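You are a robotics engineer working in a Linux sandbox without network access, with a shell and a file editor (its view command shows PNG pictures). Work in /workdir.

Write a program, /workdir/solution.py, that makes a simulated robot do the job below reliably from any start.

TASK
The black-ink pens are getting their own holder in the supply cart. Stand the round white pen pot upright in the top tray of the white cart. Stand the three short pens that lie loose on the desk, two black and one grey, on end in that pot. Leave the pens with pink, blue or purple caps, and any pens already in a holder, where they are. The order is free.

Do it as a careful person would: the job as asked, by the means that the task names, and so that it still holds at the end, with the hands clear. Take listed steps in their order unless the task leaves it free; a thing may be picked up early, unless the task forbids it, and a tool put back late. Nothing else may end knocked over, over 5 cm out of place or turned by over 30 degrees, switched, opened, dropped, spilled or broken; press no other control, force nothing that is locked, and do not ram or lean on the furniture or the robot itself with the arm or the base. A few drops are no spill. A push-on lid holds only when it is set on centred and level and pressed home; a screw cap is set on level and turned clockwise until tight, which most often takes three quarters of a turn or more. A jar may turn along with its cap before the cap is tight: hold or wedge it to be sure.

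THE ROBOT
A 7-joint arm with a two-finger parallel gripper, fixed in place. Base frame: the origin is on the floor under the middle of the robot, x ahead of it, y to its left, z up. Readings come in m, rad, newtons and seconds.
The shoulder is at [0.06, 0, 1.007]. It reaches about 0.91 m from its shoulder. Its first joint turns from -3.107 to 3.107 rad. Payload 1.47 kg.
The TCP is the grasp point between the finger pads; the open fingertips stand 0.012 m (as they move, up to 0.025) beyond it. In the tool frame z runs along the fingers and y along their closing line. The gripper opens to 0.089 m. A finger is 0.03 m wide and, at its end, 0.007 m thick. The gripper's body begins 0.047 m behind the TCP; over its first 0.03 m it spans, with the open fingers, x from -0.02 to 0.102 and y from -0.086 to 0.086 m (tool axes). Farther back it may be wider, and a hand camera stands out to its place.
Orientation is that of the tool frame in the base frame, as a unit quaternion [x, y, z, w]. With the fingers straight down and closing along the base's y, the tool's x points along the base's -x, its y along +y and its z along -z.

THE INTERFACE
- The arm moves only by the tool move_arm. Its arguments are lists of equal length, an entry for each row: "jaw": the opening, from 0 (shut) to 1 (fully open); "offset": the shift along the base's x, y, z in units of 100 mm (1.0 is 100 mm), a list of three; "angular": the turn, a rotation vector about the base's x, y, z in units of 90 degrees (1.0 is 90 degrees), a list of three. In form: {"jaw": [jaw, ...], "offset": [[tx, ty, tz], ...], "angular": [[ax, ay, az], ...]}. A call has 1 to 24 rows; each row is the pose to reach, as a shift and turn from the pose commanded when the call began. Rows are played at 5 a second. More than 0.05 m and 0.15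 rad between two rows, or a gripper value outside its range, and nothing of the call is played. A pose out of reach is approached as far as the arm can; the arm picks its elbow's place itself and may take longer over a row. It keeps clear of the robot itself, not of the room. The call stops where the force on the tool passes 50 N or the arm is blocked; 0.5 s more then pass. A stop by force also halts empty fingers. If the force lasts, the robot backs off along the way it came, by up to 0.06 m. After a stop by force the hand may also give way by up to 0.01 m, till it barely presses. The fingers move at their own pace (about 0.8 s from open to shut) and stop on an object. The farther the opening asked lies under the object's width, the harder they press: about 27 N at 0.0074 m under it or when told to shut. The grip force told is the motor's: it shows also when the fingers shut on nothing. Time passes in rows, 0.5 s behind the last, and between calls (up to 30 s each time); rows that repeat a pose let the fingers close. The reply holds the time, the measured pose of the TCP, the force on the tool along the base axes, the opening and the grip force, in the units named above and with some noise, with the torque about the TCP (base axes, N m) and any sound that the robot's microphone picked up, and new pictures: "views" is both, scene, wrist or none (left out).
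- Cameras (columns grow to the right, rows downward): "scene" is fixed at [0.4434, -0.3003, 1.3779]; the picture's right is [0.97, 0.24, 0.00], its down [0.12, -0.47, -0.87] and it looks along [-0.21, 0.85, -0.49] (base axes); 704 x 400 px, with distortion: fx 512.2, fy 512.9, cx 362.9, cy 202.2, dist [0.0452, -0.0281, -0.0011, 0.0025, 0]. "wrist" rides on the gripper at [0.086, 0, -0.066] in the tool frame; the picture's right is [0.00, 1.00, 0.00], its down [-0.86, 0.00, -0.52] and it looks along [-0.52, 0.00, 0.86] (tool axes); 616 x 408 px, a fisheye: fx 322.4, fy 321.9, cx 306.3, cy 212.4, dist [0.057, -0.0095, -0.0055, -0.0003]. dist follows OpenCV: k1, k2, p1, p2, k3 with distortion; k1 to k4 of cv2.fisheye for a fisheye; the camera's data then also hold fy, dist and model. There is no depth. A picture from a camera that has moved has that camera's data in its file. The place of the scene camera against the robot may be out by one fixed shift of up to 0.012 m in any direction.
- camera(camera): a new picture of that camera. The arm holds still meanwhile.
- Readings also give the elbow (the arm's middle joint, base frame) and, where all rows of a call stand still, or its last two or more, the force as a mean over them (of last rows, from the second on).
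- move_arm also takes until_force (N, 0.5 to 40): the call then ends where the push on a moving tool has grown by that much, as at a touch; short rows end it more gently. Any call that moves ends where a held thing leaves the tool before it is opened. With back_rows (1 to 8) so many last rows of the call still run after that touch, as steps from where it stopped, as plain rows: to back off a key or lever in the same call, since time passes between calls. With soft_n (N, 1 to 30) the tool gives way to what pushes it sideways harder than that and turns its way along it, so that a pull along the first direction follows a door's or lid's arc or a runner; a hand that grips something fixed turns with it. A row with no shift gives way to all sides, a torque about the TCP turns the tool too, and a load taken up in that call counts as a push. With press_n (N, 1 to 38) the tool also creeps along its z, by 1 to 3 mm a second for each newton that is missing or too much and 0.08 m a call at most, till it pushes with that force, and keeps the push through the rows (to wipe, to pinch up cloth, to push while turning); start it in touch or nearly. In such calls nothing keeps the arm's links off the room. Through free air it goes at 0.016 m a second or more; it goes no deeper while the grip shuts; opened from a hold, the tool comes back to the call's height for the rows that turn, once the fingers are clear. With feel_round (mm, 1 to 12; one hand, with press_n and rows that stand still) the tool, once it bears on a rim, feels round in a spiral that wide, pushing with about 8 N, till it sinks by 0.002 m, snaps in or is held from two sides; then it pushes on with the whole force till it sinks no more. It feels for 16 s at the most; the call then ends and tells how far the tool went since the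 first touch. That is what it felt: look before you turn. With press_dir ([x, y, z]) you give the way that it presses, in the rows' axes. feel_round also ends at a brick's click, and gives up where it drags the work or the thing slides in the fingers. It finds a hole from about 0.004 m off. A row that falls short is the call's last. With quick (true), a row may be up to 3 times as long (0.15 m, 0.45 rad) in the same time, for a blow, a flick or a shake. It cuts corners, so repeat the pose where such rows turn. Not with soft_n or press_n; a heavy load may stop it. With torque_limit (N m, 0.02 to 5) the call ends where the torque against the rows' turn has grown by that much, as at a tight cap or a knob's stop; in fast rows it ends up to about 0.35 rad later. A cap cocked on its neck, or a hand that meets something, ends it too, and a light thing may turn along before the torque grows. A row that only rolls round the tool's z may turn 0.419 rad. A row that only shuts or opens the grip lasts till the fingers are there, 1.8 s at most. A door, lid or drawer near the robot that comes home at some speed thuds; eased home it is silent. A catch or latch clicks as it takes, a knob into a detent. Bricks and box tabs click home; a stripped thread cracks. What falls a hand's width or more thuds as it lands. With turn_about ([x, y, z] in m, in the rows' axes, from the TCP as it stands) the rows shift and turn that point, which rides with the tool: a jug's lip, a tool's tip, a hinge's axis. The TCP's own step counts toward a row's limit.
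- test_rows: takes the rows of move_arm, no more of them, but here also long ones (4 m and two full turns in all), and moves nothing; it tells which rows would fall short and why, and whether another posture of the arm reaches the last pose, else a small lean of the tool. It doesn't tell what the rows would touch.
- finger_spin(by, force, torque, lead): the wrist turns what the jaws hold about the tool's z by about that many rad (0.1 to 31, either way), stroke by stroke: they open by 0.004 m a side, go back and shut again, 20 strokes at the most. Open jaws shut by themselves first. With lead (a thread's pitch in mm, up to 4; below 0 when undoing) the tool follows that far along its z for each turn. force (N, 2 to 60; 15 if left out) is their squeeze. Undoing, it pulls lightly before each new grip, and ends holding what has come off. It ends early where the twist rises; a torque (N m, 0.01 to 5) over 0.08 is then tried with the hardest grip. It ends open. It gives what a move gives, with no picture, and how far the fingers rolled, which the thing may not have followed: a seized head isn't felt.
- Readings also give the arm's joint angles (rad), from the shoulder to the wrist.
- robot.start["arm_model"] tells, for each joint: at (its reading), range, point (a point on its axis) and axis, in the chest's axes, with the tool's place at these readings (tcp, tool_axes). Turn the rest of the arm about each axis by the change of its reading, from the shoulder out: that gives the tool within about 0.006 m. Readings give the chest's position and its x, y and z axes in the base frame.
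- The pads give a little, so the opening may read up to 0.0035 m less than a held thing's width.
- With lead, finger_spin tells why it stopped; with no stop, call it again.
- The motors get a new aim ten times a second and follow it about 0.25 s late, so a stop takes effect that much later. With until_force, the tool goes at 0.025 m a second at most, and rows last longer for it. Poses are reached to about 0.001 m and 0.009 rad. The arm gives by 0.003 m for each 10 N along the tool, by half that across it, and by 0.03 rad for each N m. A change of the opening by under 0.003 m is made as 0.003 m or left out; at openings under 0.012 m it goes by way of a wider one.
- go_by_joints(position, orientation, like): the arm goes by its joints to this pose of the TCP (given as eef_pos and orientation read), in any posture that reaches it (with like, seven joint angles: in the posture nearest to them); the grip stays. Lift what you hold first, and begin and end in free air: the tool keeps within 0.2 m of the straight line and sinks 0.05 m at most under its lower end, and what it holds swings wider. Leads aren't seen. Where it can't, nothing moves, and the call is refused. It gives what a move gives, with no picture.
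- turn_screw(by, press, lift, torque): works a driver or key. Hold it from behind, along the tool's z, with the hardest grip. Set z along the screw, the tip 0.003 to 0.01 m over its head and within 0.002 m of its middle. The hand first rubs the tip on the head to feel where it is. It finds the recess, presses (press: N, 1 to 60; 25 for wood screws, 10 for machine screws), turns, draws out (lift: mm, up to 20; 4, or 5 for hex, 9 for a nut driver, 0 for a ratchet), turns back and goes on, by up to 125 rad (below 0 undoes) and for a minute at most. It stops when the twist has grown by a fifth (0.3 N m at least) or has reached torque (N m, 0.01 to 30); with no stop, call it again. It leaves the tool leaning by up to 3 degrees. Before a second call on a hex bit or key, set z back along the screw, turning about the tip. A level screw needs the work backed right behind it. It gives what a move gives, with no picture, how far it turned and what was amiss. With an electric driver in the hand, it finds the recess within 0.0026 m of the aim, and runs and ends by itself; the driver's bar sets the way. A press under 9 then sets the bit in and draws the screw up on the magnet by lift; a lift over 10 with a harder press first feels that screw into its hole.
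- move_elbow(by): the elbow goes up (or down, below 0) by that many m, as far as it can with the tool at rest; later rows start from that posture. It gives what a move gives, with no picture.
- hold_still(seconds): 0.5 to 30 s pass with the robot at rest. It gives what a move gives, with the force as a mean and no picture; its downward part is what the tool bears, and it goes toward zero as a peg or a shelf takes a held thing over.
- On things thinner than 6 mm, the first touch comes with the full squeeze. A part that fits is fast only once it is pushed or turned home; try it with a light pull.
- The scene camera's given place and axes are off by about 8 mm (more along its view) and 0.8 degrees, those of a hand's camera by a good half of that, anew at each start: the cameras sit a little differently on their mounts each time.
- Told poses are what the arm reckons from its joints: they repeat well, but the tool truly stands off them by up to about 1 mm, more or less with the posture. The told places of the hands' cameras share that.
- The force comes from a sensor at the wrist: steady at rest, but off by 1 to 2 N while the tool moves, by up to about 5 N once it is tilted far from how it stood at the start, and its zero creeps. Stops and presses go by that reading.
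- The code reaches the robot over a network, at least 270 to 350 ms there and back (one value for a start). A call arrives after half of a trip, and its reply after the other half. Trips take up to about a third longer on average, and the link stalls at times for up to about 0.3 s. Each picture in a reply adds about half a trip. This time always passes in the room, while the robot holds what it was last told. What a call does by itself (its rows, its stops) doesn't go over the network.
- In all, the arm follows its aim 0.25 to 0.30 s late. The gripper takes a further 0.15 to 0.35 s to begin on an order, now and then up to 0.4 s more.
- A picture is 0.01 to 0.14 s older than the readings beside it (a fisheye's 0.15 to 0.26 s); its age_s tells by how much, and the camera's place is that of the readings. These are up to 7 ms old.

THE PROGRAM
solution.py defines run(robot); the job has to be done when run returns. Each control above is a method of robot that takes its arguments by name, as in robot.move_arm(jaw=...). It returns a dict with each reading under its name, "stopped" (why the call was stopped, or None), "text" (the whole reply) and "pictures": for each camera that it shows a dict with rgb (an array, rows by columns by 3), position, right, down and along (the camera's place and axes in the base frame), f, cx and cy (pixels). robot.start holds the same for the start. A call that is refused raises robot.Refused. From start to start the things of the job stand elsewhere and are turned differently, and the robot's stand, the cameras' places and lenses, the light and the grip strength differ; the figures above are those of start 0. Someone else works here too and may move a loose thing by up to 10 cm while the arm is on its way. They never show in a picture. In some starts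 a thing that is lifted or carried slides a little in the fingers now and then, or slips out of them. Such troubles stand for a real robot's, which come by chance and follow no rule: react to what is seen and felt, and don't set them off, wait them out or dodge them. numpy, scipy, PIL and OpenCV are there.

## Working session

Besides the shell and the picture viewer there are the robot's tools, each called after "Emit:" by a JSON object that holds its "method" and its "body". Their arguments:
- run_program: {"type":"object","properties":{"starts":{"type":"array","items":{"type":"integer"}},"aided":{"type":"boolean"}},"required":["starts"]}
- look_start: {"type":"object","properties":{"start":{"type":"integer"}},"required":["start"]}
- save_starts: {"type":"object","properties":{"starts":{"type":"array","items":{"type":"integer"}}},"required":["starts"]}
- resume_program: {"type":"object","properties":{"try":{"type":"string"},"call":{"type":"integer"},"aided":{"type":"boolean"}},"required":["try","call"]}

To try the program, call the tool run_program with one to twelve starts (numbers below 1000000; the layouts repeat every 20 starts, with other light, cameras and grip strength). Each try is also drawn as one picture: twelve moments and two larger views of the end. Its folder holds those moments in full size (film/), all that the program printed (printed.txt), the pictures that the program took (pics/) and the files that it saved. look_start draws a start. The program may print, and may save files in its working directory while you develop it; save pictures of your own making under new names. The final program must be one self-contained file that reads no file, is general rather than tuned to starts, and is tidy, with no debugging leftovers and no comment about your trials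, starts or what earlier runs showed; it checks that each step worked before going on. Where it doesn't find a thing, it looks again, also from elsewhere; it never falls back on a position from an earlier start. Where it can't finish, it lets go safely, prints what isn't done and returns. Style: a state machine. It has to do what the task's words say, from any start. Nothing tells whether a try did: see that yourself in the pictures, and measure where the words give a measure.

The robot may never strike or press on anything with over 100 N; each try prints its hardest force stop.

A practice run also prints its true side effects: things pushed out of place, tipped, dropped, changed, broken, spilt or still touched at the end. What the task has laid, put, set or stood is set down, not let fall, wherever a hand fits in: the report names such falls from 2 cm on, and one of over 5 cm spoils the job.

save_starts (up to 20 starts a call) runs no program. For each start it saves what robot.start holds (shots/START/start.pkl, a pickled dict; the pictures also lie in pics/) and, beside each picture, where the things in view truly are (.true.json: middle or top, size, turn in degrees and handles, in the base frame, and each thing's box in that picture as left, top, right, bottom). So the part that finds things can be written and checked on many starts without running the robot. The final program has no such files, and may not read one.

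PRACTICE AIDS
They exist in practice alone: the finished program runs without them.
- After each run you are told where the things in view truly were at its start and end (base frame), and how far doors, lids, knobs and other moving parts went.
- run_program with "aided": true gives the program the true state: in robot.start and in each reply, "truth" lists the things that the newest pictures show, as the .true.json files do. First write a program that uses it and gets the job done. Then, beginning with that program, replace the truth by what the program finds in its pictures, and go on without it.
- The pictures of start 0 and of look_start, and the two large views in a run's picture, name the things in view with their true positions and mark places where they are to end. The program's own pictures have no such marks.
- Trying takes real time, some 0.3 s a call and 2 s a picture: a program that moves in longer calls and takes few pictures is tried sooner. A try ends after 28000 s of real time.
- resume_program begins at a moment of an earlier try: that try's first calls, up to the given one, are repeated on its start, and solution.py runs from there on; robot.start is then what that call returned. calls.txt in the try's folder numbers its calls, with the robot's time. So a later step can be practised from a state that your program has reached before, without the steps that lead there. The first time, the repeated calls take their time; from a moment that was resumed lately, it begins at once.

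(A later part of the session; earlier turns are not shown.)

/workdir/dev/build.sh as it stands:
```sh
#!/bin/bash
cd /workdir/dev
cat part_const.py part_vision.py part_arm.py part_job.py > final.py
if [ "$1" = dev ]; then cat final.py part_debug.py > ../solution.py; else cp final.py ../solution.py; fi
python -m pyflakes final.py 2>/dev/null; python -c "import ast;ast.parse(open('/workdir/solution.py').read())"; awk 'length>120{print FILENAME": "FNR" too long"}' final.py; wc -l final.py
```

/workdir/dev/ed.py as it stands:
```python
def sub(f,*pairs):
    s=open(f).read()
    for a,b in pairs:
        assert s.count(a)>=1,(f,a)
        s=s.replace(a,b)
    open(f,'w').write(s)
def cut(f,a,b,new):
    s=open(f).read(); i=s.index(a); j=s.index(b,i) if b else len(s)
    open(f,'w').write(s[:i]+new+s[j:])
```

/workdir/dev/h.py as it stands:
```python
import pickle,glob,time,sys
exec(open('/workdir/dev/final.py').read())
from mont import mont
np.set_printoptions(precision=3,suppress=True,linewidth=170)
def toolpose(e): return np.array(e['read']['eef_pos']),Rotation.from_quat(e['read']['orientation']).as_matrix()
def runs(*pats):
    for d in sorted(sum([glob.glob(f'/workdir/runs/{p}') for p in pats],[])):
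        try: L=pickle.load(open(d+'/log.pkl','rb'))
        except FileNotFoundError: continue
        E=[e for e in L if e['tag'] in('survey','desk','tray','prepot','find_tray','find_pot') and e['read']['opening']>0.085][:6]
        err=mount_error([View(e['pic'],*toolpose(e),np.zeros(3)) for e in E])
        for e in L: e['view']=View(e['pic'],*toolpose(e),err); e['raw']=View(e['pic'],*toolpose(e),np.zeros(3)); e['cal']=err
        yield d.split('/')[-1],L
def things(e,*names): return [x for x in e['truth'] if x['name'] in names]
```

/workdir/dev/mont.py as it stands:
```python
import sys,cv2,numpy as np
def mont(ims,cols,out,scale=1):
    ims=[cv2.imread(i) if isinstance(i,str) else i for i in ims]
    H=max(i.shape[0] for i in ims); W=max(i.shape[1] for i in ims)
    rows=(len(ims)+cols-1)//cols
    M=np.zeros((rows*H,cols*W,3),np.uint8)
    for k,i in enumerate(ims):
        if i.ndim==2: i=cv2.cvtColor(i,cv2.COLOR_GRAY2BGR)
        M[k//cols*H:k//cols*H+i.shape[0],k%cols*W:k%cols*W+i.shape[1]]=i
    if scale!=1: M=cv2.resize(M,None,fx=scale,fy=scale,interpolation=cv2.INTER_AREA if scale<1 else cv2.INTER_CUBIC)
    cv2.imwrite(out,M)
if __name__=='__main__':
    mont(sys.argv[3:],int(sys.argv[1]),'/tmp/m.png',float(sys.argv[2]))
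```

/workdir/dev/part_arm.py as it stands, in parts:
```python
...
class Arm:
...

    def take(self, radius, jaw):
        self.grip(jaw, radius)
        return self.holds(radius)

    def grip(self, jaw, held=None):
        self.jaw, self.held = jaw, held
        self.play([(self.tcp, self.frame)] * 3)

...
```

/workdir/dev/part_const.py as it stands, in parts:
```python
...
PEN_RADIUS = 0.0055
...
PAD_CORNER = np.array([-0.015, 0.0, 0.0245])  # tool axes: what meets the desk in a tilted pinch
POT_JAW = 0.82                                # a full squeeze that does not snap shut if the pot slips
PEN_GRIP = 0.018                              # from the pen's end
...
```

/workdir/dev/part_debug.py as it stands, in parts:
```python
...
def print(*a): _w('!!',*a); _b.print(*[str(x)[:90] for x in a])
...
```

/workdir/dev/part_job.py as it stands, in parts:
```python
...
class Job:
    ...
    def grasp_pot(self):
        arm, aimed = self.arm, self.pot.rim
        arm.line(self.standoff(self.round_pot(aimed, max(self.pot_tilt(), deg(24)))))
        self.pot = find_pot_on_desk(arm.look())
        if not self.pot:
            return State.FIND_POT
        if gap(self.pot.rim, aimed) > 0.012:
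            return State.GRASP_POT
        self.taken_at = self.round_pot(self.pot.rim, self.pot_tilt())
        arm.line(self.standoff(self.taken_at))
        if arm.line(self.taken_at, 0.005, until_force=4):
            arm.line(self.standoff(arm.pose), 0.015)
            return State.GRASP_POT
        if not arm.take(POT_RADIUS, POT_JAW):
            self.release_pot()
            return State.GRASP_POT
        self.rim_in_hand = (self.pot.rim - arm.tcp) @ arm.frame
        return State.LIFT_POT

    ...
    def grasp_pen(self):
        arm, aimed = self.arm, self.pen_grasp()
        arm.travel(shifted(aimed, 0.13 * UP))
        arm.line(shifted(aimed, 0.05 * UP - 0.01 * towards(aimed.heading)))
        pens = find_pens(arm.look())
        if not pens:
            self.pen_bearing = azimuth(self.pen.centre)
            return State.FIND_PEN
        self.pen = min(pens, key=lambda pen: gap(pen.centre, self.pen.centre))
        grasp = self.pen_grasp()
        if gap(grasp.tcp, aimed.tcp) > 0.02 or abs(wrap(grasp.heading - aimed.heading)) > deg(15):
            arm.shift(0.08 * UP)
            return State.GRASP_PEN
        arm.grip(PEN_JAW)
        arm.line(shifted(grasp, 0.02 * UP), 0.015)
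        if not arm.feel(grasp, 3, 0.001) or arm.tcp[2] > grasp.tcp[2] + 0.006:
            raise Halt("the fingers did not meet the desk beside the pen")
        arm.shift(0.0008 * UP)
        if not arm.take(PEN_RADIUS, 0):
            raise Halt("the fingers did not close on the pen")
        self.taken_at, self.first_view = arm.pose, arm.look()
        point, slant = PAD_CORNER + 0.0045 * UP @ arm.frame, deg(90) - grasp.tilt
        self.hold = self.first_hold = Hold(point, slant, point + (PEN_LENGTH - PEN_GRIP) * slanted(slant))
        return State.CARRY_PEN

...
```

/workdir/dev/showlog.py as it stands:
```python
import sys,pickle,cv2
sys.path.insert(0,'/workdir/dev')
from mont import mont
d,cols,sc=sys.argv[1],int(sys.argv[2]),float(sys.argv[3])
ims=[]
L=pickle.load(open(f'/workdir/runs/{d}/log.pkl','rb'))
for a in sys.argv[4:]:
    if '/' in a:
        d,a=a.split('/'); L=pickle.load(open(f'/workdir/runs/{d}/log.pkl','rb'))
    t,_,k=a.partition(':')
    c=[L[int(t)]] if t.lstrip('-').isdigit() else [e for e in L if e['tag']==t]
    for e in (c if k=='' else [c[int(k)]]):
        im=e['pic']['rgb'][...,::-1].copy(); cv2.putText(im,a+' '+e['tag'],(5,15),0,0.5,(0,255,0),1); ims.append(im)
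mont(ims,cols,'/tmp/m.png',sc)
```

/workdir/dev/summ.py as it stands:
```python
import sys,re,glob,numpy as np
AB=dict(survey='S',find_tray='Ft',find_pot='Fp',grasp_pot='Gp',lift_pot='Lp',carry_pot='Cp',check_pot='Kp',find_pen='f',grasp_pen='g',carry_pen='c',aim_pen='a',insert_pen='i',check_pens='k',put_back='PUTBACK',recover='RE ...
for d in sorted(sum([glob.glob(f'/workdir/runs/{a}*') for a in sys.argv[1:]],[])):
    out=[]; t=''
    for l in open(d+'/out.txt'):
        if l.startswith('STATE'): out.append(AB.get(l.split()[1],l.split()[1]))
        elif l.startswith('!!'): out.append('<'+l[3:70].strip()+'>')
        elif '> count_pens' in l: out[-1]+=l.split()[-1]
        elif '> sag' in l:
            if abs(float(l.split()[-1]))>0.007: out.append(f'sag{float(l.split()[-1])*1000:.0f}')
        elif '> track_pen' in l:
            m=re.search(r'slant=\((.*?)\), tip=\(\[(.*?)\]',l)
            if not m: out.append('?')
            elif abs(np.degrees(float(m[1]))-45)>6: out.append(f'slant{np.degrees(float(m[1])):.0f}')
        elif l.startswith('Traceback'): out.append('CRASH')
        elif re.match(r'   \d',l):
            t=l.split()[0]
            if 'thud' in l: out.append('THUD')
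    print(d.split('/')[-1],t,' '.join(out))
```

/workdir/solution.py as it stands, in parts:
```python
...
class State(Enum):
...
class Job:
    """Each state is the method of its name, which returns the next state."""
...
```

```bash
cd /workdir/dev && python summ.py 012 | sed 's/<The pot stands.*//' | cut -c1-430; for s in 31 11; do echo == $s; sed -n '/STATE lift_pot/,$p' ../runs/012_start$s/out.txt | grep -v 'drawing pen\|fineliner' | sed -e 's/\[[-0-9. ]*\]\( *[a-z, ]*\)$/\1/' | awk '/STATE (lift_pot|put_back)/{p=1} /STATE (recover|grasp_pot|find_pot|check_pot|carry_pot)/{p=0} p|| /see/' | cut -c1-150; done;  python showlog.py 012_start11 3 0.7 lift_pot recover find_pot:2
```

```text
012_start0 63.2 S Ft Fp Gp Lp Cp Kp 
012_start11 130.4 S Ft Fp Gp Lp <LIFT_POT: stopped in row 5: the held thing left the tool; the comma> RECOVER Fp Gp Lp sag32 <The pot slid in the fingers; taking it anew.> PUTBACK THUD <PUT_BACK: stopped in row 5: the held thing left the tool; the comma> RECOVER Fp <gave up the pot, standing upright, was not found>
012_start12 100.5 S Ft Fp Gp Gp Lp Cp Kp 
012_start14 65.0 S Ft Fp Gp Lp Cp Kp 
012_start27 100.6 S Ft Fp Gp Lp Cp Kp 
012_start31 140.4 S Ft Ft Fp Gp Lp <LIFT_POT: stopped in row 6: the held thing left the tool; the comma> RECOVER Fp Gp Lp <LIFT_POT: stopped in row 5: the held thing left the tool; the comma> RECOVER Fp Gp Lp Cp Kp 
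== 31
STATE lift_pot
   56.2 [0.5741 0.6342 0.8741] [51. 32.] F [1.0, 0.3, -0.6] op 0.082 22.9   
   57.3 [0.5741 0.6342 0.874 ] [51. 32.] F [1.0, 0.1, -0.8] op 0.082 23.1   
      see 10 pen pot [0.573, 0.634, 0.849] -142.0 0 tool 
    > sag 0.001
   59.3 [0.5746 0.6342 0.9693] [51. 32.] F [0.7, -0.7, 0.5] op 0.0728 0.0 [ 0.88  0.96  0.02  0.83 -0.02  0.8   0.01] stopped in row 6: the held thing
!! LIFT_POT: stopped in row 6: the held thing left the tool; the commanded pose is now the measured one
      see 11 pen pot [0.572, 0.639, 0.809] -143.0 0 tool 
      see 13 pen pot [0.572, 0.639, 0.809] -143.0 0 tool 
STATE lift_pot
   85.2 [0.5745 0.6397 0.8735] [51. 32.] F [1.1, 0.1, -0.8] op 0.082 23.2   
   86.3 [0.5745 0.6397 0.8732] [51. 32.] F [0.9, -0.2, -0.9] op 0.082 23.0   
      see 14 pen pot [0.573, 0.639, 0.848] -143.0 0 tool 
    > sag 0.002
   88.5 [0.5742 0.6391 0.962 ] [51. 32.] F [1.0, 0.2, 0.2] op 0.0728 0.1 [ 0.87  1.    0.06  0.76 -0.06  0.83  0.02] stopped in row 5: the held thing 
!! LIFT_POT: stopped in row 5: the held thing left the tool; the commanded pose is now the measured one
      see 15 pen pot [0.572, 0.638, 0.809] -148.0 0 tool 
      see 17 pen pot [0.572, 0.638, 0.809] -148.0 0 tool 
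STATE lift_pot
   114.9 [0.5742 0.6374 0.8737] [51. 32.] F [0.8, -0.1, -0.9] op 0.0812 27.8   
   116.0 [0.5742 0.6373 0.8735] [51. 32.] F [0.9, 0.3, -1.0] op 0.0812 27.5   
      see 18 pen pot [0.574, 0.638, 0.848] -149.0 0 tool 
    > sag 0.002
   118.9 [0.5733 0.6377 1.0017] [51. 32.] F [0.9, 0.1, -0.8] op 0.0812 27.6   
   120.0 [0.5733 0.6377 1.0014] [51. 32.] F [1.0, 0.2, -0.8] op 0.0812 27.6   
      see 19 pen pot [0.573, 0.638, 0.976] -149.0 0 tool 
    > sag 0.002
      see 20 pen pot [-0.018, 0.652, 0.741] -109.0 0 tool 
== 11
STATE lift_pot
   40.1 [0.5714 0.635  0.874 ] [51. 32.] F [-0.5, -0.6, -0.8] op 0.0819 17.5   
   41.2 [0.5714 0.6351 0.8739] [51. 32.] F [-0.6, -0.5, -0.8] op 0.0819 17.2   
      see 7 pen pot [0.572, 0.634, 0.848] -142.0 0 tool 
    > sag 0.001
   43.1 [0.5718 0.6354 0.9648] [51. 32.] F [-0.4, -0.6, 0.9] op 0.0728 0.0 [ 0.87  0.95  0.04  0.84 -0.04  0.79  0.01] stopped in row 5: the held thin
!! LIFT_POT: stopped in row 5: the held thing left the tool; the commanded pose is now the measured one
      see 8 pen pot [0.573, 0.624, 0.809] -142.0 0 tool 
      see 10 pen pot [0.573, 0.624, 0.809] -142.0 0 tool 
STATE lift_pot
   68.7 [0.5717 0.6253 0.8742] [51. 32.] F [-0.3, -0.5, -1.0] op 0.0819 18.0   
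   69.8 [0.5717 0.6253 0.8743] [51. 32.] F [-0.4, -0.4, -0.9] op 0.0819 17.8   
      see 11 pen pot [0.572, 0.625, 0.849] -142.0 1 tool 
    > sag 0.001
   72.4 [0.5726 0.6244 1.0004] [51. 32.] F [-0.3, -0.4, -0.7] op 0.0819 17.9   
   73.4 [0.5725 0.6244 1.0005] [51. 32.] F [-0.5, -0.4, -0.9] op 0.0819 17.5   
      see 12 pen pot [0.573, 0.623, 0.943] -142.0 1 tool 
    > sag 0.032
!! The pot slid in the fingers; taking it anew.
STATE put_back
   75.2 [0.5726 0.6244 0.9183] [51. 32.] F [-0.5, -0.6, -0.3] op 0.0728 0.1 [ 0.86  0.92  0.04  1.03 -0.04  0.62  0.02] stopped in row 5: the held thi
!! PUT_BACK: stopped in row 5: the held thing left the tool; the commanded pose is now the measured one
      see 13 pen pot [0.456, 0.613, 0.801] -43.0 90 tool 
```

View /tmp/m.png

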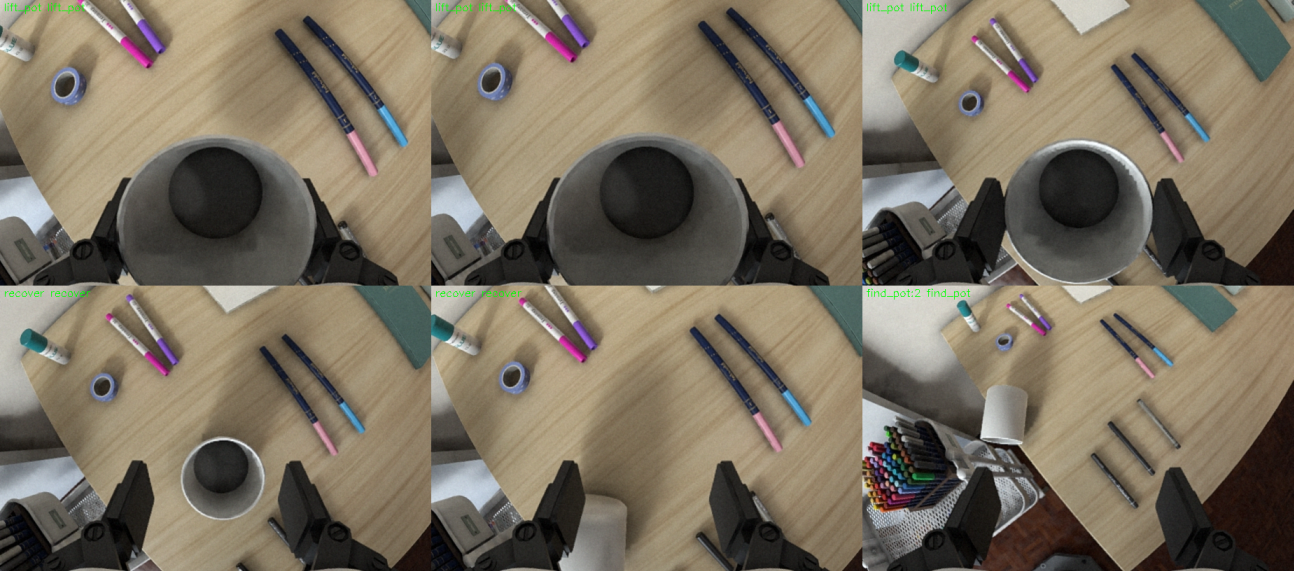

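```bash
cd /workdir/dev && ./build.sh dev && cat >> ../solution.py <<'EOF'

MOST_VISITS=40
_aim=Job.aim_pen; _N=[0]
def _aim2(self):
    r=_aim(self)
    if r is State.INSERT_PEN:
        _N[0]+=1
        if _N[0]%4: return State.PUT_BACK
    return r
Job.aim_pen=_aim2
_sv=Job.survey
def _sv2(self):
    self.arm.robot.hold_still(seconds=1.7); return _sv(self)
Job.survey=_sv2
EOF
```

```text
997 final.py
```

Emit:
{"method": "run_program", "body": {"starts": [31,11,12,27], "aided": true}}

```text
start 31: the program ran to its end; ended at 978 s after 380 calls; force stops 0; side effects: none; picture: runs/013_start31/film.png
truly, at the start (base frame, m): pen pot middle [0.572, 0.635, 0.809], turned -142.0 degrees; cart top tray top [0.05, 0.65, 0.692], turned 0.0 degrees; drawing pen middle [0.5, 0.412, 0.766], turned 0.0 degrees; drawing pen middle [0.58, 0.442, 0.766], turned 0.0 degrees; fineliner middle [0.65, 0.439, 0.765], turned 0.0 degrees
truly, at the end (base frame, m): pen pot middle [-0.017, 0.65, 0.741], turned -96.0 degrees; cart top tray top [0.05, 0.65, 0.692], turned 0.0 degrees; drawing pen middle [-0.005, 0.651, 0.763], turned 147.0 degrees; drawing pen middle [-0.001, 0.637, 0.766], turned 172.0 degrees; fineliner middle [-0.002, 0.664, 0.765], turned 102.0 degrees; brush pen cap middle [0.106, 0.657, 0.855], turned -58.0 degrees; brush pen cap middle [0.106, 0.672, 0.855], turned -57.0 degrees; brush pen cap middle [0.121, 0.643, 0.855], turned -75.0 degrees; brush pen cap middle [0.106, 0.686, 0.855], turned -84.0 degrees; brush pen cap middle [0.121, 0.662, 0.855], turned 18.0 degrees; brush pen cap middle [0.121, 0.676, 0.855], turned 0.0 degrees; brush pen cap middle [0.136, 0.643, 0.855], turned -105.0 degrees; brush pen cap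 middle [0.106, 0.705, 0.855], turned -104.0 degrees; brush pen cap middle [0.121, 0.691, 0.855], turned -125.0 degrees; brush pen cap middle [0.141, 0.657, 0.855], turned -9.0 degrees; brush pen cap middle [0.136, 0.672, 0.855], turned -37.0 degrees
The pot stands in the top tray with the three pens in it.

start 11: the program ran to its end; ended at 965 s after 385 calls; force stops 0; side effects: none; picture: runs/013_start11/film.png
truly, at the start (base frame, m): pen pot middle [0.572, 0.635, 0.809], turned -142.0 degrees; cart top tray top [0.05, 0.65, 0.692], turned 0.0 degrees; drawing pen middle [0.5, 0.412, 0.766], turned 0.0 degrees; drawing pen middle [0.58, 0.442, 0.766], turned 0.0 degrees; fineliner middle [0.65, 0.439, 0.765], turned 0.0 degrees; brush pen cap middle [0.121, 0.643, 0.855], turned -75.0 degrees; brush pen cap middle [0.136, 0.643, 0.855], turned -105.0 degrees; brush pen cap middle [0.15, 0.643, 0.855], turned -35.0 degrees; brush pen cap middle [0.165, 0.643, 0.855], turned 5.0 degrees; brush pen cap middle [0.185, 0.643, 0.855], turned -50.0 degrees; brush pen cap middle [0.199, 0.643, 0.855], turned 5.0 degrees; brush pen cap middle [0.106, 0.657, 0.855], turned -58.0 degrees; brush pen cap middle [0.141, 0.657, 0.855], turned -9.0 degrees; brush pen cap middle [0.155, 0.657, 0.855], turned -160.0 degrees; brush pen cap middle [0.214, 0.643, 0.855], turned -50.0 degrees; brush pen cap middle [0.121, 0.662, 0.855], turned 18.0 degrees
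truly, at the end (base frame, m): pen pot middle [-0.017, 0.647, 0.741], turned -100.0 degrees; cart top tray top [0.05, 0.65, 0.692], turned 0.0 degrees; drawing pen middle [-0.006, 0.65, 0.763], turned 118.0 degrees; drawing pen middle [0.004, 0.639, 0.769], turned 120.0 degrees; fineliner middle [-0.004, 0.663, 0.765], turned 95.0 degrees; brush pen cap middle [0.106, 0.657, 0.855], turned -58.0 degrees; brush pen cap middle [0.106, 0.672, 0.855], turned -57.0 degrees; brush pen cap middle [0.121, 0.643, 0.855], turned -75.0 degrees; brush pen cap middle [0.106, 0.686, 0.855], turned -84.0 degrees; brush pen cap middle [0.121, 0.662, 0.855], turned 18.0 degrees; brush pen cap middle [0.121, 0.676, 0.855], turned 0.0 degrees; brush pen cap middle [0.136, 0.643, 0.855], turned -105.0 degrees; brush pen cap middle [0.106, 0.705, 0.855], turned -104.0 degrees; brush pen cap middle [0.121, 0.691, 0.855], turned -125.0 degrees; brush pen cap middle [0.141, 0.657, 0.855], turned -9.0 degrees; brush pen cap middle [0.136, 0.672, 0.855], turned -37.0 degrees
The pot slid in the fingers; taking it anew.
The pot stands in the top tray with the three pens in it.

start 12: the program ran to its end; ended at 981 s after 393 calls; force stops 0; side effects: none; picture: runs/013_start12/film.png
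truly, at the start (base frame, m): pen pot middle [0.481, 0.608, 0.809], turned -34.0 degrees; cart top tray top [0.05, 0.65, 0.692], turned 0.0 degrees; drawing pen middle [0.5, 0.412, 0.766], turned 0.0 degrees; drawing pen middle [0.58, 0.442, 0.766], turned 0.0 degrees; fineliner middle [0.65, 0.439, 0.765], turned 0.0 degrees
truly, at the end (base frame, m): pen pot middle [-0.038, 0.647, 0.741], turned 25.0 degrees; cart top tray top [0.05, 0.65, 0.692], turned 0.0 degrees; drawing pen middle [-0.02, 0.656, 0.768], turned 124.0 degrees; drawing pen middle [-0.023, 0.643, 0.764], turned 86.0 degrees; fineliner middle [-0.028, 0.668, 0.766], turned 67.0 degrees; brush pen cap middle [0.106, 0.657, 0.855], turned -58.0 degrees; brush pen cap middle [0.106, 0.672, 0.855], turned -57.0 degrees; brush pen cap middle [0.121, 0.643, 0.855], turned -75.0 degrees; brush pen cap middle [0.106, 0.686, 0.855], turned -84.0 degrees; brush pen cap middle [0.121, 0.662, 0.855], turned 18.0 degrees; brush pen cap middle [0.121, 0.676, 0.855], turned 0.0 degrees; brush pen cap middle [0.136, 0.643, 0.855], turned -105.0 degrees; brush pen cap middle [0.106, 0.705, 0.855], turned -104.0 degrees; brush pen cap middle [0.121, 0.691, 0.855], turned -125.0 degrees; brush pen cap middle [0.141, 0.657, 0.855], turned -9.0 degrees; brush pen cap middle [0.136, 0.672, 0.855], turned -37.0 degrees
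CARRY_POT: stopped in row 17: the held thing left the tool; the commanded pose is now the 
The pot stands in the top tray with the three pens in it.

start 27: the program ran to its end; ended at 1007 s after 391 calls; force stops 0; side effects: none; picture: runs/013_start27/film.png
truly, at the start (base frame, m): pen pot middle [0.448, 0.66, 0.809], turned 68.0 degrees; cart top tray top [0.0, 0.65, 0.692], turned 0.0 degrees; drawing pen middle [0.45, 0.412, 0.766], turned 0.0 degrees; drawing pen middle [0.53, 0.442, 0.766], turned 0.0 degrees; fineliner middle [0.6, 0.439, 0.765], turned 0.0 degrees
truly, at the end (base frame, m): pen pot middle [-0.071, 0.648, 0.741], turned 104.0 degrees; cart top tray top [0.0, 0.65, 0.692], turned 0.0 degrees; drawing pen middle [-0.06, 0.655, 0.763], turned 126.0 degrees; drawing pen middle [-0.051, 0.646, 0.768], turned 119.0 degrees; fineliner middle [-0.061, 0.667, 0.766], turned 91.0 degrees; brush pen cap middle [0.056, 0.657, 0.855], turned -58.0 degrees; brush pen cap middle [0.071, 0.643, 0.855], turned -75.0 degrees; brush pen cap middle [0.056, 0.672, 0.855], turned -57.0 degrees; brush pen cap middle [0.071, 0.662, 0.855], turned 18.0 degrees; brush pen cap middle [0.056, 0.686, 0.855], turned -84.0 degrees; brush pen cap middle [0.086, 0.643, 0.855], turned -105.0 degrees; brush pen cap middle [0.071, 0.676, 0.855], turned 0.0 degrees; brush pen cap middle [0.056, 0.705, 0.855], turned -104.0 degrees; brush pen cap middle [0.071, 0.691, 0.855], turned -125.0 degrees; brush pen cap middle [0.091, 0.657, 0.855], turned -9.0 degrees; brush pen cap middle [0.086, 0.672, 0.855], turned -37.0 degrees
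The pot stands in the top tray with the three pens in it.
```

```bash
cd /workdir/dev && python summ.py 013 | sed -e 's/<The pot stands.*//' -e 's/f g c a PUTBACK RECOVER/./g' | cut -c1-600; cat > t15.py <<'EOF'
from h import *
for name,L in runs('013*'):
    out=[]
    for e in L:
        if e['tag']!='aim_pen': continue
        v=e['view']
        for x in things(e,'drawing pen','fineliner'):
            rel=(np.array(x['centre'])-v.tcp)@v.frame
            if np.linalg.norm(rel)<0.09:
                d=rel-[-0.0118,0,0.0213]; out.append(f"{np.degrees(np.arctan2(d[0],d[2])):.0f}/{np.linalg.norm(d)*1000:.0f}")
    print(name,*out)
EOF
python t15.py
```

```text
013_start11 964.5 S Ft Fp Gp Lp sag24 <The pot slid in the fingers; taking it anew.> PUTBACK Gp Lp Cp Kp . f g c a slant36 PUTBACK RECOVER f g c a slant37 PUTBACK RECOVER f g c a slant37 i slant37 k1 . . . f g c a i k2 . . f g c a slant37 PUTBACK RECOVER f g c a i k3 
013_start12 980.5 S Ft Fp Gp Lp Cp <CARRY_POT: stopped in row 17: the held thing left the tool; the com> RECOVER Fp Kp f g c a slant38 PUTBACK RECOVER . . f g c a i k1 . . . f g c a i k2 f g g c a PUTBACK RECOVER . f g g c a PUTBACK RECOVER f g c a slant38 i slant37 k3 
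013_start27 1007.0 S Ft Fp Gp Fp Gp Lp Cp Kp . . . f g c a i k1 . . . f g c a i k2 . . . f g c a slant38 i slant39 k3 
013_start31 977.3 S Ft Ft Fp Gp Lp Cp Kp . . . f g c a i k1 . . . f g c a i k2 . . . f g c a i k3 
013_start11 42/41 36/40 36/40 38/40 44/40 41/41 44/41 39/41 42/41 44/41 38/40 39/40
013_start12 38/38 38/39 37/41 42/39 41/39 41/41 41/39 39/40 43/39 44/38 44/39 37/39
013_start27 39/45 43/44 42/42 41/42 45/45 42/42 41/43 44/43 43/44 42/44 43/44 38/44
013_start31 43/40 45/41 43/40 43/40 45/42 41/41 44/40 40/41 45/40 41/41 43/40 45/41
```

```bash
cd /workdir/dev && ./build.sh dev && cat >> ../solution.py <<'EOF'

MOST_VISITS=40
_lp=Job.lift_pot; _N=[0]
def _lp2(self):
    self.setbacks=0
    r=_lp(self)
    if r is State.CARRY_POT:
        _N[0]+=1
        if _N[0]<8: return State.PUT_BACK
    return r
Job.lift_pot=_lp2
_sv=Job.survey
def _sv2(self):
    self.arm.robot.hold_still(seconds=3.1); return _sv(self)
Job.survey=_sv2
Job.find_pen=lambda s: State.DONE
EOF
```

```text
997 final.py
```

Emit:
{"method": "run_program", "body": {"starts": [31,11,12,27,0,14], "aided": true}}

```text
start 31: the program ran to its end; ended at 161 s after 65 calls; force stops 0; side effects: pen pot tipped; picture: runs/014_start31/film.png
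truly, at the start (base frame, m): pen pot middle [0.572, 0.635, 0.809], turned -142.0 degrees; cart top tray top [0.05, 0.65, 0.692], turned 0.0 degrees; drawing pen middle [0.5, 0.412, 0.766], turned 0.0 degrees; drawing pen middle [0.58, 0.442, 0.766], turned 0.0 degrees; fineliner middle [0.65, 0.439, 0.765], turned 0.0 degrees
truly, at the end (base frame, m): pen pot middle [0.651, 0.727, 0.801], turned 141.0 degrees; cart top tray top [0.05, 0.65, 0.692], turned 0.0 degrees; drawing pen middle [0.5, 0.412, 0.766], turned 0.0 degrees; drawing pen middle [0.58, 0.442, 0.766], turned 0.0 degrees; fineliner middle [0.65, 0.439, 0.765], turned 0.0 degrees
PUT_BACK: stopped in row 3: the held thing left the tool; the commanded pose is now the me
Not finished: the pot, standing upright, was not found.
The pot does not stand in the tray.
3 of the 3 pens do not stand in the pot.

start 11: the program ran to its end; ended at 256 s after 113 calls; force stops 0; side effects: pen pot tipped; pen pot was dropped, not set down; pen pot was let fall 6 cm into its place; picture: runs/014_start11/film.png
truly, at the start (base frame, m): pen pot middle [0.572, 0.635, 0.809], turned -142.0 degrees; cart top tray top [0.05, 0.65, 0.692], turned 0.0 degrees; drawing pen middle [0.5, 0.412, 0.766], turned 0.0 degrees; drawing pen middle [0.58, 0.442, 0.766], turned 0.0 degrees; fineliner middle [0.65, 0.439, 0.765], turned 0.0 degrees; brush pen cap middle [0.121, 0.643, 0.855], turned -75.0 degrees; brush pen cap middle [0.136, 0.643, 0.855], turned -105.0 degrees; brush pen cap middle [0.15, 0.643, 0.855], turned -35.0 degrees; brush pen cap middle [0.165, 0.643, 0.855], turned 5.0 degrees; brush pen cap middle [0.185, 0.643, 0.855], turned -50.0 degrees; brush pen cap middle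 [0.199, 0.643, 0.855], turned 5.0 degrees; brush pen cap middle [0.106, 0.657, 0.855], turned -58.0 degrees; brush pen cap middle [0.141, 0.657, 0.855], turned -9.0 degrees; brush pen cap middle [0.155, 0.657, 0.855], turned -160.0 degrees; brush pen cap middle [0.214, 0.643, 0.855], turned -50.0 degrees; brush pen cap middle [0.121, 0.662, 0.855], turned 18.0 degrees
truly, at the end (base frame, m): pen pot middle [0.545, 0.722, 0.801], turned -159.0 degrees; cart top tray top [0.05, 0.65, 0.692], turned 0.0 degrees; drawing pen middle [0.5, 0.412, 0.766], turned 0.0 degrees; drawing pen middle [0.58, 0.442, 0.766], turned 0.0 degrees; fineliner middle [0.65, 0.439, 0.765], turned 0.0 degrees
LIFT_POT: stopped in row 6: the held thing left the tool; the commanded pose is now the me
Not finished: the pot, standing upright, was not found.
The pot does not stand in the tray.
3 of the 3 pens do not stand in the pot.

start 12: the program ran to its end; ended at 341 s after 151 calls; force stops 0; side effects: none; picture: runs/014_start12/film.png
truly, at the start (base frame, m): pen pot middle [0.481, 0.608, 0.809], turned -34.0 degrees; cart top tray top [0.05, 0.65, 0.692], turned 0.0 degrees; drawing pen middle [0.5, 0.412, 0.766], turned 0.0 degrees; drawing pen middle [0.58, 0.442, 0.766], turned 0.0 degrees; fineliner middle [0.65, 0.439, 0.765], turned 0.0 degrees
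truly, at the end (base frame, m): pen pot middle [-0.027, 0.651, 0.741], turned 20.0 degrees; cart top tray top [0.05, 0.65, 0.692], turned 0.0 degrees; drawing pen middle [0.5, 0.412, 0.766], turned 0.0 degrees; drawing pen middle [0.58, 0.442, 0.766], turned 0.0 degrees; fineliner middle [0.65, 0.439, 0.765], turned 0.0 degrees; brush pen cap middle [0.106, 0.657, 0.855], turned -58.0 degrees; brush pen cap middle [0.106, 0.672, 0.855], turned -57.0 degrees; brush pen cap middle [0.106, 0.686, 0.855], turned -84.0 degrees; brush pen cap middle [0.121, 0.643, 0.855], turned -75.0 degrees; brush pen cap middle [0.121, 0.662, 0.855], turned 18.0 degrees; brush pen cap middle [0.106, 0.705, 0.855], turned -104.0 degrees; brush pen cap middle [0.121, 0.676, 0.855], turned 0.0 degrees; brush pen middle [0.108, 0.659, 0.779], turned -58.0 degrees; brush pen cap middle [0.121, 0.691, 0.855], turned -125.0 degrees; brush pen cap middle [0.106, 0.72, 0.855], turned -125.0 degrees; brush pen middle [0.108, 0.673, 0.779], turned -57.0 degrees
The pot slid in the fingers; taking it anew.
The pot stands in the top tray with the three pens in it.

start 27: the program ran to its end; ended at 143 s after 55 calls; force stops 0; side effects: pen pot tipped; pen pot was dropped, not set down; pen pot was let fall 7 cm into its place; picture: runs/014_start27/film.png
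truly, at the start (base frame, m): pen pot middle [0.448, 0.66, 0.809], turned 68.0 degrees; cart top tray top [0.0, 0.65, 0.692], turned 0.0 degrees; drawing pen middle [0.45, 0.412, 0.766], turned 0.0 degrees; drawing pen middle [0.53, 0.442, 0.766], turned 0.0 degrees; fineliner middle [0.6, 0.439, 0.765], turned 0.0 degrees
truly, at the end (base frame, m): pen pot middle [0.52, 0.599, 0.801], turned 44.0 degrees; cart top tray top [0.0, 0.65, 0.692], turned 0.0 degrees; drawing pen middle [0.45, 0.412, 0.766], turned 0.0 degrees; drawing pen middle [0.53, 0.442, 0.766], turned 0.0 degrees; fineliner middle [0.6, 0.439, 0.765], turned 0.0 degrees
LIFT_POT: stopped in row 5: the held thing left the tool; the commanded pose is now the me
Not finished: the pot, standing upright, was not found.
The pot does not stand in the tray.
3 of the 3 pens do not stand in the pot.

start 0: the program ran to its end; ended at 281 s after 128 calls; force stops 0; side effects: none; picture: runs/014_start0/film.png
truly, at the start (base frame, m): pen pot middle [0.491, 0.637, 0.809], turned -87.0 degrees; cart top tray top [0.0, 0.6, 0.692], turned 0.0 degrees; drawing pen middle [0.45, 0.362, 0.766], turned 0.0 degrees; drawing pen middle [0.53, 0.392, 0.766], turned 0.0 degrees; fineliner middle [0.6, 0.389, 0.765], turned 0.0 degrees; brush pen cap middle [0.178, 0.593, 0.855], turned 15.0 degrees; brush pen cap middle [0.164, 0.593, 0.855], turned -50.0 degrees; brush pen cap middle [0.149, 0.593, 0.855], turned 5.0 degrees; brush pen cap middle [0.135, 0.593, 0.855], turned -50.0 degrees; brush pen cap middle [0.115, 0.593, 0.855], turned 5.0 degrees; brush pen cap middle [0.1, 0.593, 0.855], turned -35.0 degrees; brush pen cap middle [0.178, 0.607, 0.855], turned -23.0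 degrees; brush pen cap middle [0.164, 0.607, 0.855], turned 85.0 degrees; brush pen cap middle [0.193, 0.607, 0.855], turned 80.0 degrees; brush pen cap middle [0.086, 0.593, 0.855], turned -105.0 degrees; brush pen cap middle [0.135, 0.607, 0.855], turned -70.0 degrees
truly, at the end (base frame, m): pen pot middle [-0.066, 0.6, 0.741], turned -27.0 degrees; cart top tray top [0.0, 0.6, 0.692], turned 0.0 degrees; drawing pen middle [0.45, 0.362, 0.766], turned 0.0 degrees; drawing pen middle [0.53, 0.392, 0.766], turned 0.0 degrees; fineliner middle [0.6, 0.389, 0.765], turned 0.0 degrees; brush pen cap middle [0.056, 0.607, 0.855], turned -58.0 degrees; brush pen cap middle [0.056, 0.622, 0.855], turned -57.0 degrees; brush pen cap middle [0.056, 0.636, 0.855], turned -84.0 degrees; brush pen cap middle [0.071, 0.593, 0.855], turned -75.0 degrees; brush pen cap middle [0.071, 0.612, 0.855], turned 18.0 degrees; brush pen cap middle [0.071, 0.626, 0.855], turned 0.0 degrees; brush pen cap middle [0.056, 0.655, 0.855], turned -104.0 degrees; brush pen middle [0.058, 0.609, 0.779], turned -58.0 degrees; brush pen middle [0.058, 0.623, 0.779], turned -57.0 degrees; brush pen cap middle [0.086, 0.593, 0.855], turned -105.0 degrees; brush pen cap middle [0.071, 0.641, 0.855], turned -125.0 degrees
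PUT_BACK: stopped in row 7: the held thing left the tool; the commanded pose is now the me
The pot stands in the top tray with the three pens in it.

start 14: the program ran to its end; ended at 253 s after 112 calls; force stops 0; side effects: pen pot tipped; picture: runs/014_start14/film.png
truly, at the start (base frame, m): pen pot middle [0.785, 0.074, 0.809], turned 135.0 degrees; cart top tray top [0.353, 0.424, 0.692], turned -45.0 degrees; drawing pen middle [0.503, -0.062, 0.766], turned -45.0 degrees; drawing pen middle [0.581, -0.097, 0.766], turned -45.0 degrees; fineliner middle [0.629, -0.149, 0.765], turned -45.0 degrees; brush pen cap middle [0.454, 0.314, 0.855], turned -40.0 degrees; brush pen cap middle [0.443, 0.324, 0.855], turned -95.0 degrees; brush pen cap middle [0.464, 0.303, 0.855], turned -95.0 degrees; brush pen cap middle [0.429, 0.338, 0.855], turned -40.0 degrees; brush pen cap middle [0.474, 0.293, 0.855], turned -30.0 degrees; brush pen cap middle [0.419, 0.348, 0.855], turned -80.0 degrees; brush pen cap middle [0.409, 0.359, 0.855], turned -150.0 degrees; brush pen cap middle [0.454, 0.334, 0.855], turned -115.0 degrees; brush pen cap middle [0.474, 0.314, 0.855], turned 40.0 degrees; brush pen cap middle [0.443, 0.345, 0.855], turned -91.0 degrees; brush pen cap middle [0.485, 0.303, 0.855], turned -68.0 degrees
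truly, at the end (base frame, m): pen pot middle [0.673, 0.126, 0.801], turned 65.0 degrees; drawing pen middle [0.503, -0.062, 0.766], turned -45.0 degrees; drawing pen middle [0.581, -0.097, 0.766], turned -45.0 degrees; fineliner middle [0.629, -0.149, 0.765], turned -45.0 degrees
The pot slid in the fingers; taking it anew.
PUT_BACK: stopped in row 5: the held thing left the tool; the commanded pose is now the me
Not finished: the pot, standing upright, was not found.
The pot does not stand in the tray.
3 of the 3 pens do not stand in the pot.
```

```bash
cd /workdir/dev && python summ.py 014 | sed -e 's/<The pot stands.*//' -e 's/Gp Lp PUTBACK/./g' -e 's/<Not fin.*//' | cut -c1-430; for s in 31 11 27 14 0; do echo == $s; grep -v 'drawing pen\|fineliner' ../runs/014_start$s/out.txt | grep -B9 -A5 '^!! .*left the tool' | sed -e 's/\[[-0-9. ]*\]\( *[a-z, ]*\)$/\1/' -e 's/\[[-0-9. ]*\] stopped/ stopped/' | cut -c1-120; done
```

```text
014_start0 281.1 S Ft Fp . . <PUT_BACK: stopped in row 7: the held thing left the tool; the comma> RECOVER Fp . . . . . Gp Lp Cp Kp 
014_start11 255.2 S Ft Fp . . . . . Gp Lp <LIFT_POT: stopped in row 6: the held thing left the tool; the comma> RECOVER Fp 
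014_start12 341.1 S Ft Fp . . Gp Lp sag25 <The pot slid in the fingers; taking it anew.> PUTBACK . . . . . Gp Lp Cp Kp 
014_start14 252.7 S Ft Fp . Gp Lp sag27 <The pot slid in the fingers; taking it anew.> PUTBACK . . . . THUD <PUT_BACK: stopped in row 5: the held thing left the tool; the comma> RECOVER Fp 
014_start27 142.2 S Ft Fp Gp Lp <LIFT_POT: stopped in row 5: the held thing left the tool; the comma> RECOVER Fp 
014_start31 161.0 S Ft Ft Fp . . THUD <PUT_BACK: stopped in row 3: the held thing left the tool; the comma> RECOVER Fp 
== 31
   98.8 [0.577  0.6354 0.8742] [51. 32.] F [1.0, 0.2, -0.9] op 0.082 23.5   
      see 13 pen pot [0.576, 0.635, 0.849] -140.0 0 tool 
    > sag 0.001
   101.5 [0.5768 0.6355 1.0017] [51. 32.] F [1.1, 0.1, -0.5] op 0.082 23.6   
   102.7 [0.5768 0.6355 1.0012] [51. 32.] F [1.1, 0.2, -0.9] op 0.082 23.8   
      see 14 pen pot [0.576, 0.635, 0.976] -140.0 0 tool 
    > sag 0.001
STATE put_back
   104.3 [0.5763 0.6355 0.9459] [51. 32.] F [1.0, 0.2, -0.1] op 0.0728 0.0  stopped in row 3: the held thing left the to
!! PUT_BACK: stopped in row 3: the held thing left the tool; the commanded pose is now the measured one
STATE recover
   105.3 [0.5764 0.6355 0.9462] [51. 32.] F [1.1, 0.2, 0.1] op 0.0728 0.1   
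      see 15 pen pot [0.651, 0.727, 0.801] 141.0 90 tool 
   107.4 [0.5764 0.6355 0.9462] [51. 32.] F [1.4, 0.2, 0.1] op 0.0828 0.1   
   110.4 [0.4385 0.4659 1.0498] [51. 32.] F [0.9, 0.0, 0.2] op 0.0828 0.0   
== 11
   191.7 [0.5508 0.614  0.905 ] [51. 32.] F [-0.6, -0.6, 0.1] op 0.0889 0.0   
   196.0 [0.5698 0.6386 0.8342] [51. 32.] F [-0.8, -0.3, 0.0] op 0.0889 0.0   
   198.0 [0.5699 0.6384 0.8344] [51. 32.] F [-0.4, -0.5, 0.5] op 0.0819 18.3   
STATE lift_pot
   200.0 [0.5703 0.6384 0.8737] [51. 32.] F [-0.5, -0.5, -1.0] op 0.0819 18.0   
   201.0 [0.5704 0.6384 0.8739] [51. 32.] F [-0.5, -0.4, -1.0] op 0.0819 17.5   
      see 22 pen pot [0.571, 0.638, 0.848] -140.0 0 tool 
    > sag 0.001
   203.1 [0.57   0.6389 0.9627] [51. 32.] F [-0.7, -0.3, -0.4] op 0.0728 0.0  stopped in row 6: the held thing left the 
!! LIFT_POT: stopped in row 6: the held thing left the tool; the commanded pose is now the measured one
STATE recover
   204.2 [0.57   0.6389 0.9626] [51. 32.] F [-0.7, -0.4, -0.2] op 0.0728 0.0   
      see 23 pen pot [0.545, 0.722, 0.801] -159.0 90 tool 
   206.2 [0.57   0.6389 0.9627] [51. 32.] F [-0.7, -0.3, -0.1] op 0.0827 0.0   
   208.8 [0.4348 0.4689 1.05  ] [51. 32.] F [-0.6, -0.3, 0.0] op 0.0827 0.1   
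== 27
   78.2 [0.436  0.6422 0.9047] [60. 20.] F [-0.3, -0.4, 0.5] op 0.0887 0.0   
   82.5 [0.4459 0.6603 0.8287] [60. 20.] F [-0.1, -0.1, 0.0] op 0.0887 0.0   
   84.7 [0.4461 0.6601 0.829 ] [60. 20.] F [0.3, -0.1, 0.6] op 0.0815 22.7   
STATE lift_pot
   86.6 [0.4461 0.6593 0.8672] [60. 20.] F [0.0, 0.1, -0.6] op 0.0815 22.6   
   87.7 [0.4462 0.6594 0.8671] [60. 20.] F [0.1, -0.1, -0.7] op 0.0815 22.8   
      see 13 pen pot [0.447, 0.66, 0.847] 68.0 0 tool 
    > sag -0.001
   89.8 [0.4459 0.6595 0.9513] [60. 20.] F [-0.2, 0.0, 0.1] op 0.0727 0.0  stopped in row 5: the held thing left the too
!! LIFT_POT: stopped in row 5: the held thing left the tool; the commanded pose is now the measured one
STATE recover
   90.9 [0.446  0.6595 0.9515] [60. 20.] F [0.0, 0.1, 0.3] op 0.0727 0.0   
      see 14 pen pot [0.52, 0.599, 0.801] 44.0 90 tool 
   93.0 [0.446  0.6595 0.9515] [60. 20.] F [-0.1, 0.0, 0.2] op 0.0828 0.1   
   95.5 [0.3628 0.5178 1.0499] [60. 20.] F [0.1, 0.1, 0.5] op 0.0828 0.0   
== 14
   191.9 [0.7826 0.0747 0.8632] [ 6. 12.] F [0.7, -0.9, -1.5] op 0.08 18.4   
      see 21 pen pot [0.782, 0.075, 0.848] 135.0 0 tool 
    > sag -0.002
   194.6 [0.7829 0.0756 0.9907] [ 6. 12.] F [0.5, -0.5, -1.3] op 0.08 18.2   
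   195.6 [0.783  0.0755 0.9909] [ 6. 12.] F [0.4, -0.5, -1.3] op 0.08 18.5   
      see 22 pen pot [0.783, 0.076, 0.976] 134.0 0 tool 
    > sag -0.002
STATE put_back
   197.7 [0.7822 0.0757 0.9136] [ 6. 12.] F [0.6, -0.8, -0.1] op 0.0729 0.0  stopped in row 5: the held thing left the t
!! PUT_BACK: stopped in row 5: the held thing left the tool; the commanded pose is now the measured one
STATE recover
   198.8 [0.7822 0.0757 0.9138] [ 6. 12.] F [0.8, -1.1, -0.1] op 0.0729 0.1   
      see 23 pen pot [0.673, 0.126, 0.801] 65.0 90 tool 
   200.8 [0.7822 0.0757 0.9138] [ 6. 12.] F [0.6, -0.9, -0.2] op 0.0828 0.1   
   203.3 [0.6568 0.0626 1.0501] [ 6. 12.] F [0.7, -0.7, -0.4] op 0.0828 0.0   
== 0
   76.8 [0.4896 0.6369 0.8674] [56. 20.] F [-0.1, -0.1, -1.1] op 0.082 22.6   
      see 10 pen pot [0.49, 0.638, 0.848] -87.0 0 tool 
    > sag 0.005
   79.5 [0.4896 0.6372 0.9956] [56. 20.] F [-0.1, 0.1, -0.5] op 0.082 22.6   
   80.5 [0.4896 0.637  0.9952] [56. 20.] F [-0.1, 0.0, -0.8] op 0.082 23.3   
      see 11 pen pot [0.49, 0.638, 0.975] -87.0 0 tool 
    > sag 0.003
STATE put_back
   83.1 [0.4898 0.6375 0.8841] [56. 20.] F [0.0, 0.1, 0.0] op 0.0728 0.1  stopped in row 7: the held thing left the tool
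!! PUT_BACK: stopped in row 7: the held thing left the tool; the commanded pose is now the measured one
STATE recover
   84.1 [0.4898 0.6375 0.8842] [56. 20.] F [0.0, 0.1, 0.0] op 0.0728 0.0   
      see 12 pen pot [0.492, 0.639, 0.809] -72.0 0 tool 
   86.1 [0.4897 0.6375 0.8842] [56. 20.] F [0.1, 0.1, -0.1] op 0.0828 0.0   
   87.5 [0.4899 0.6376 0.9196] [56. 20.] F [-0.3, -0.2, 0.1] op 0.0828 0.1   
```

```bash
cd /workdir/dev && cat > e1.py <<'EOF'
from ed import *
sub('part_const.py',('POT_JAW = 0.82                                # a full squeeze that does not snap shut if the pot slips','POT_JAWS = (0.885, 0.85, 0.815)               # ever tighter; a hard squeeze would kick a pot that slips\nFIRM_GRIP = 8                                 # N'))
sub('part_arm.py',('''    def take(self, radius, jaw):
        self.grip(jaw, radius)
''','''    def take(self, radius, jaws):
        """Closes the fingers step by step until they hold firmly."""
        for jaw in jaws:
            self.grip(jaw, radius)
            if self.reading["grip_force"] > FIRM_GRIP:
                break
'''))
sub('part_job.py',('POT_JAW)','POT_JAWS)'),('arm.take(PEN_RADIUS, 0)','arm.take(PEN_RADIUS, [0])'))
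EOF
python e1.py; cat > tail_potloop.py <<'EOF'

MOST_VISITS=40
_lp=Job.lift_pot; _N=[0]
def _lp2(self):
    self.setbacks=0
    r=_lp(self)
    if r is State.CARRY_POT:
        _N[0]+=1
        if _N[0]<12: return State.PUT_BACK
    return r
Job.lift_pot=_lp2
_sv=Job.survey
def _sv2(self):
    self.arm.robot.hold_still(seconds=3.1); return _sv(self)
Job.survey=_sv2
Job.find_pen=lambda s: State.DONE
EOF
./build.sh dev && cat tail_potloop.py >> ../solution.py
```

```text
1002 final.py
```

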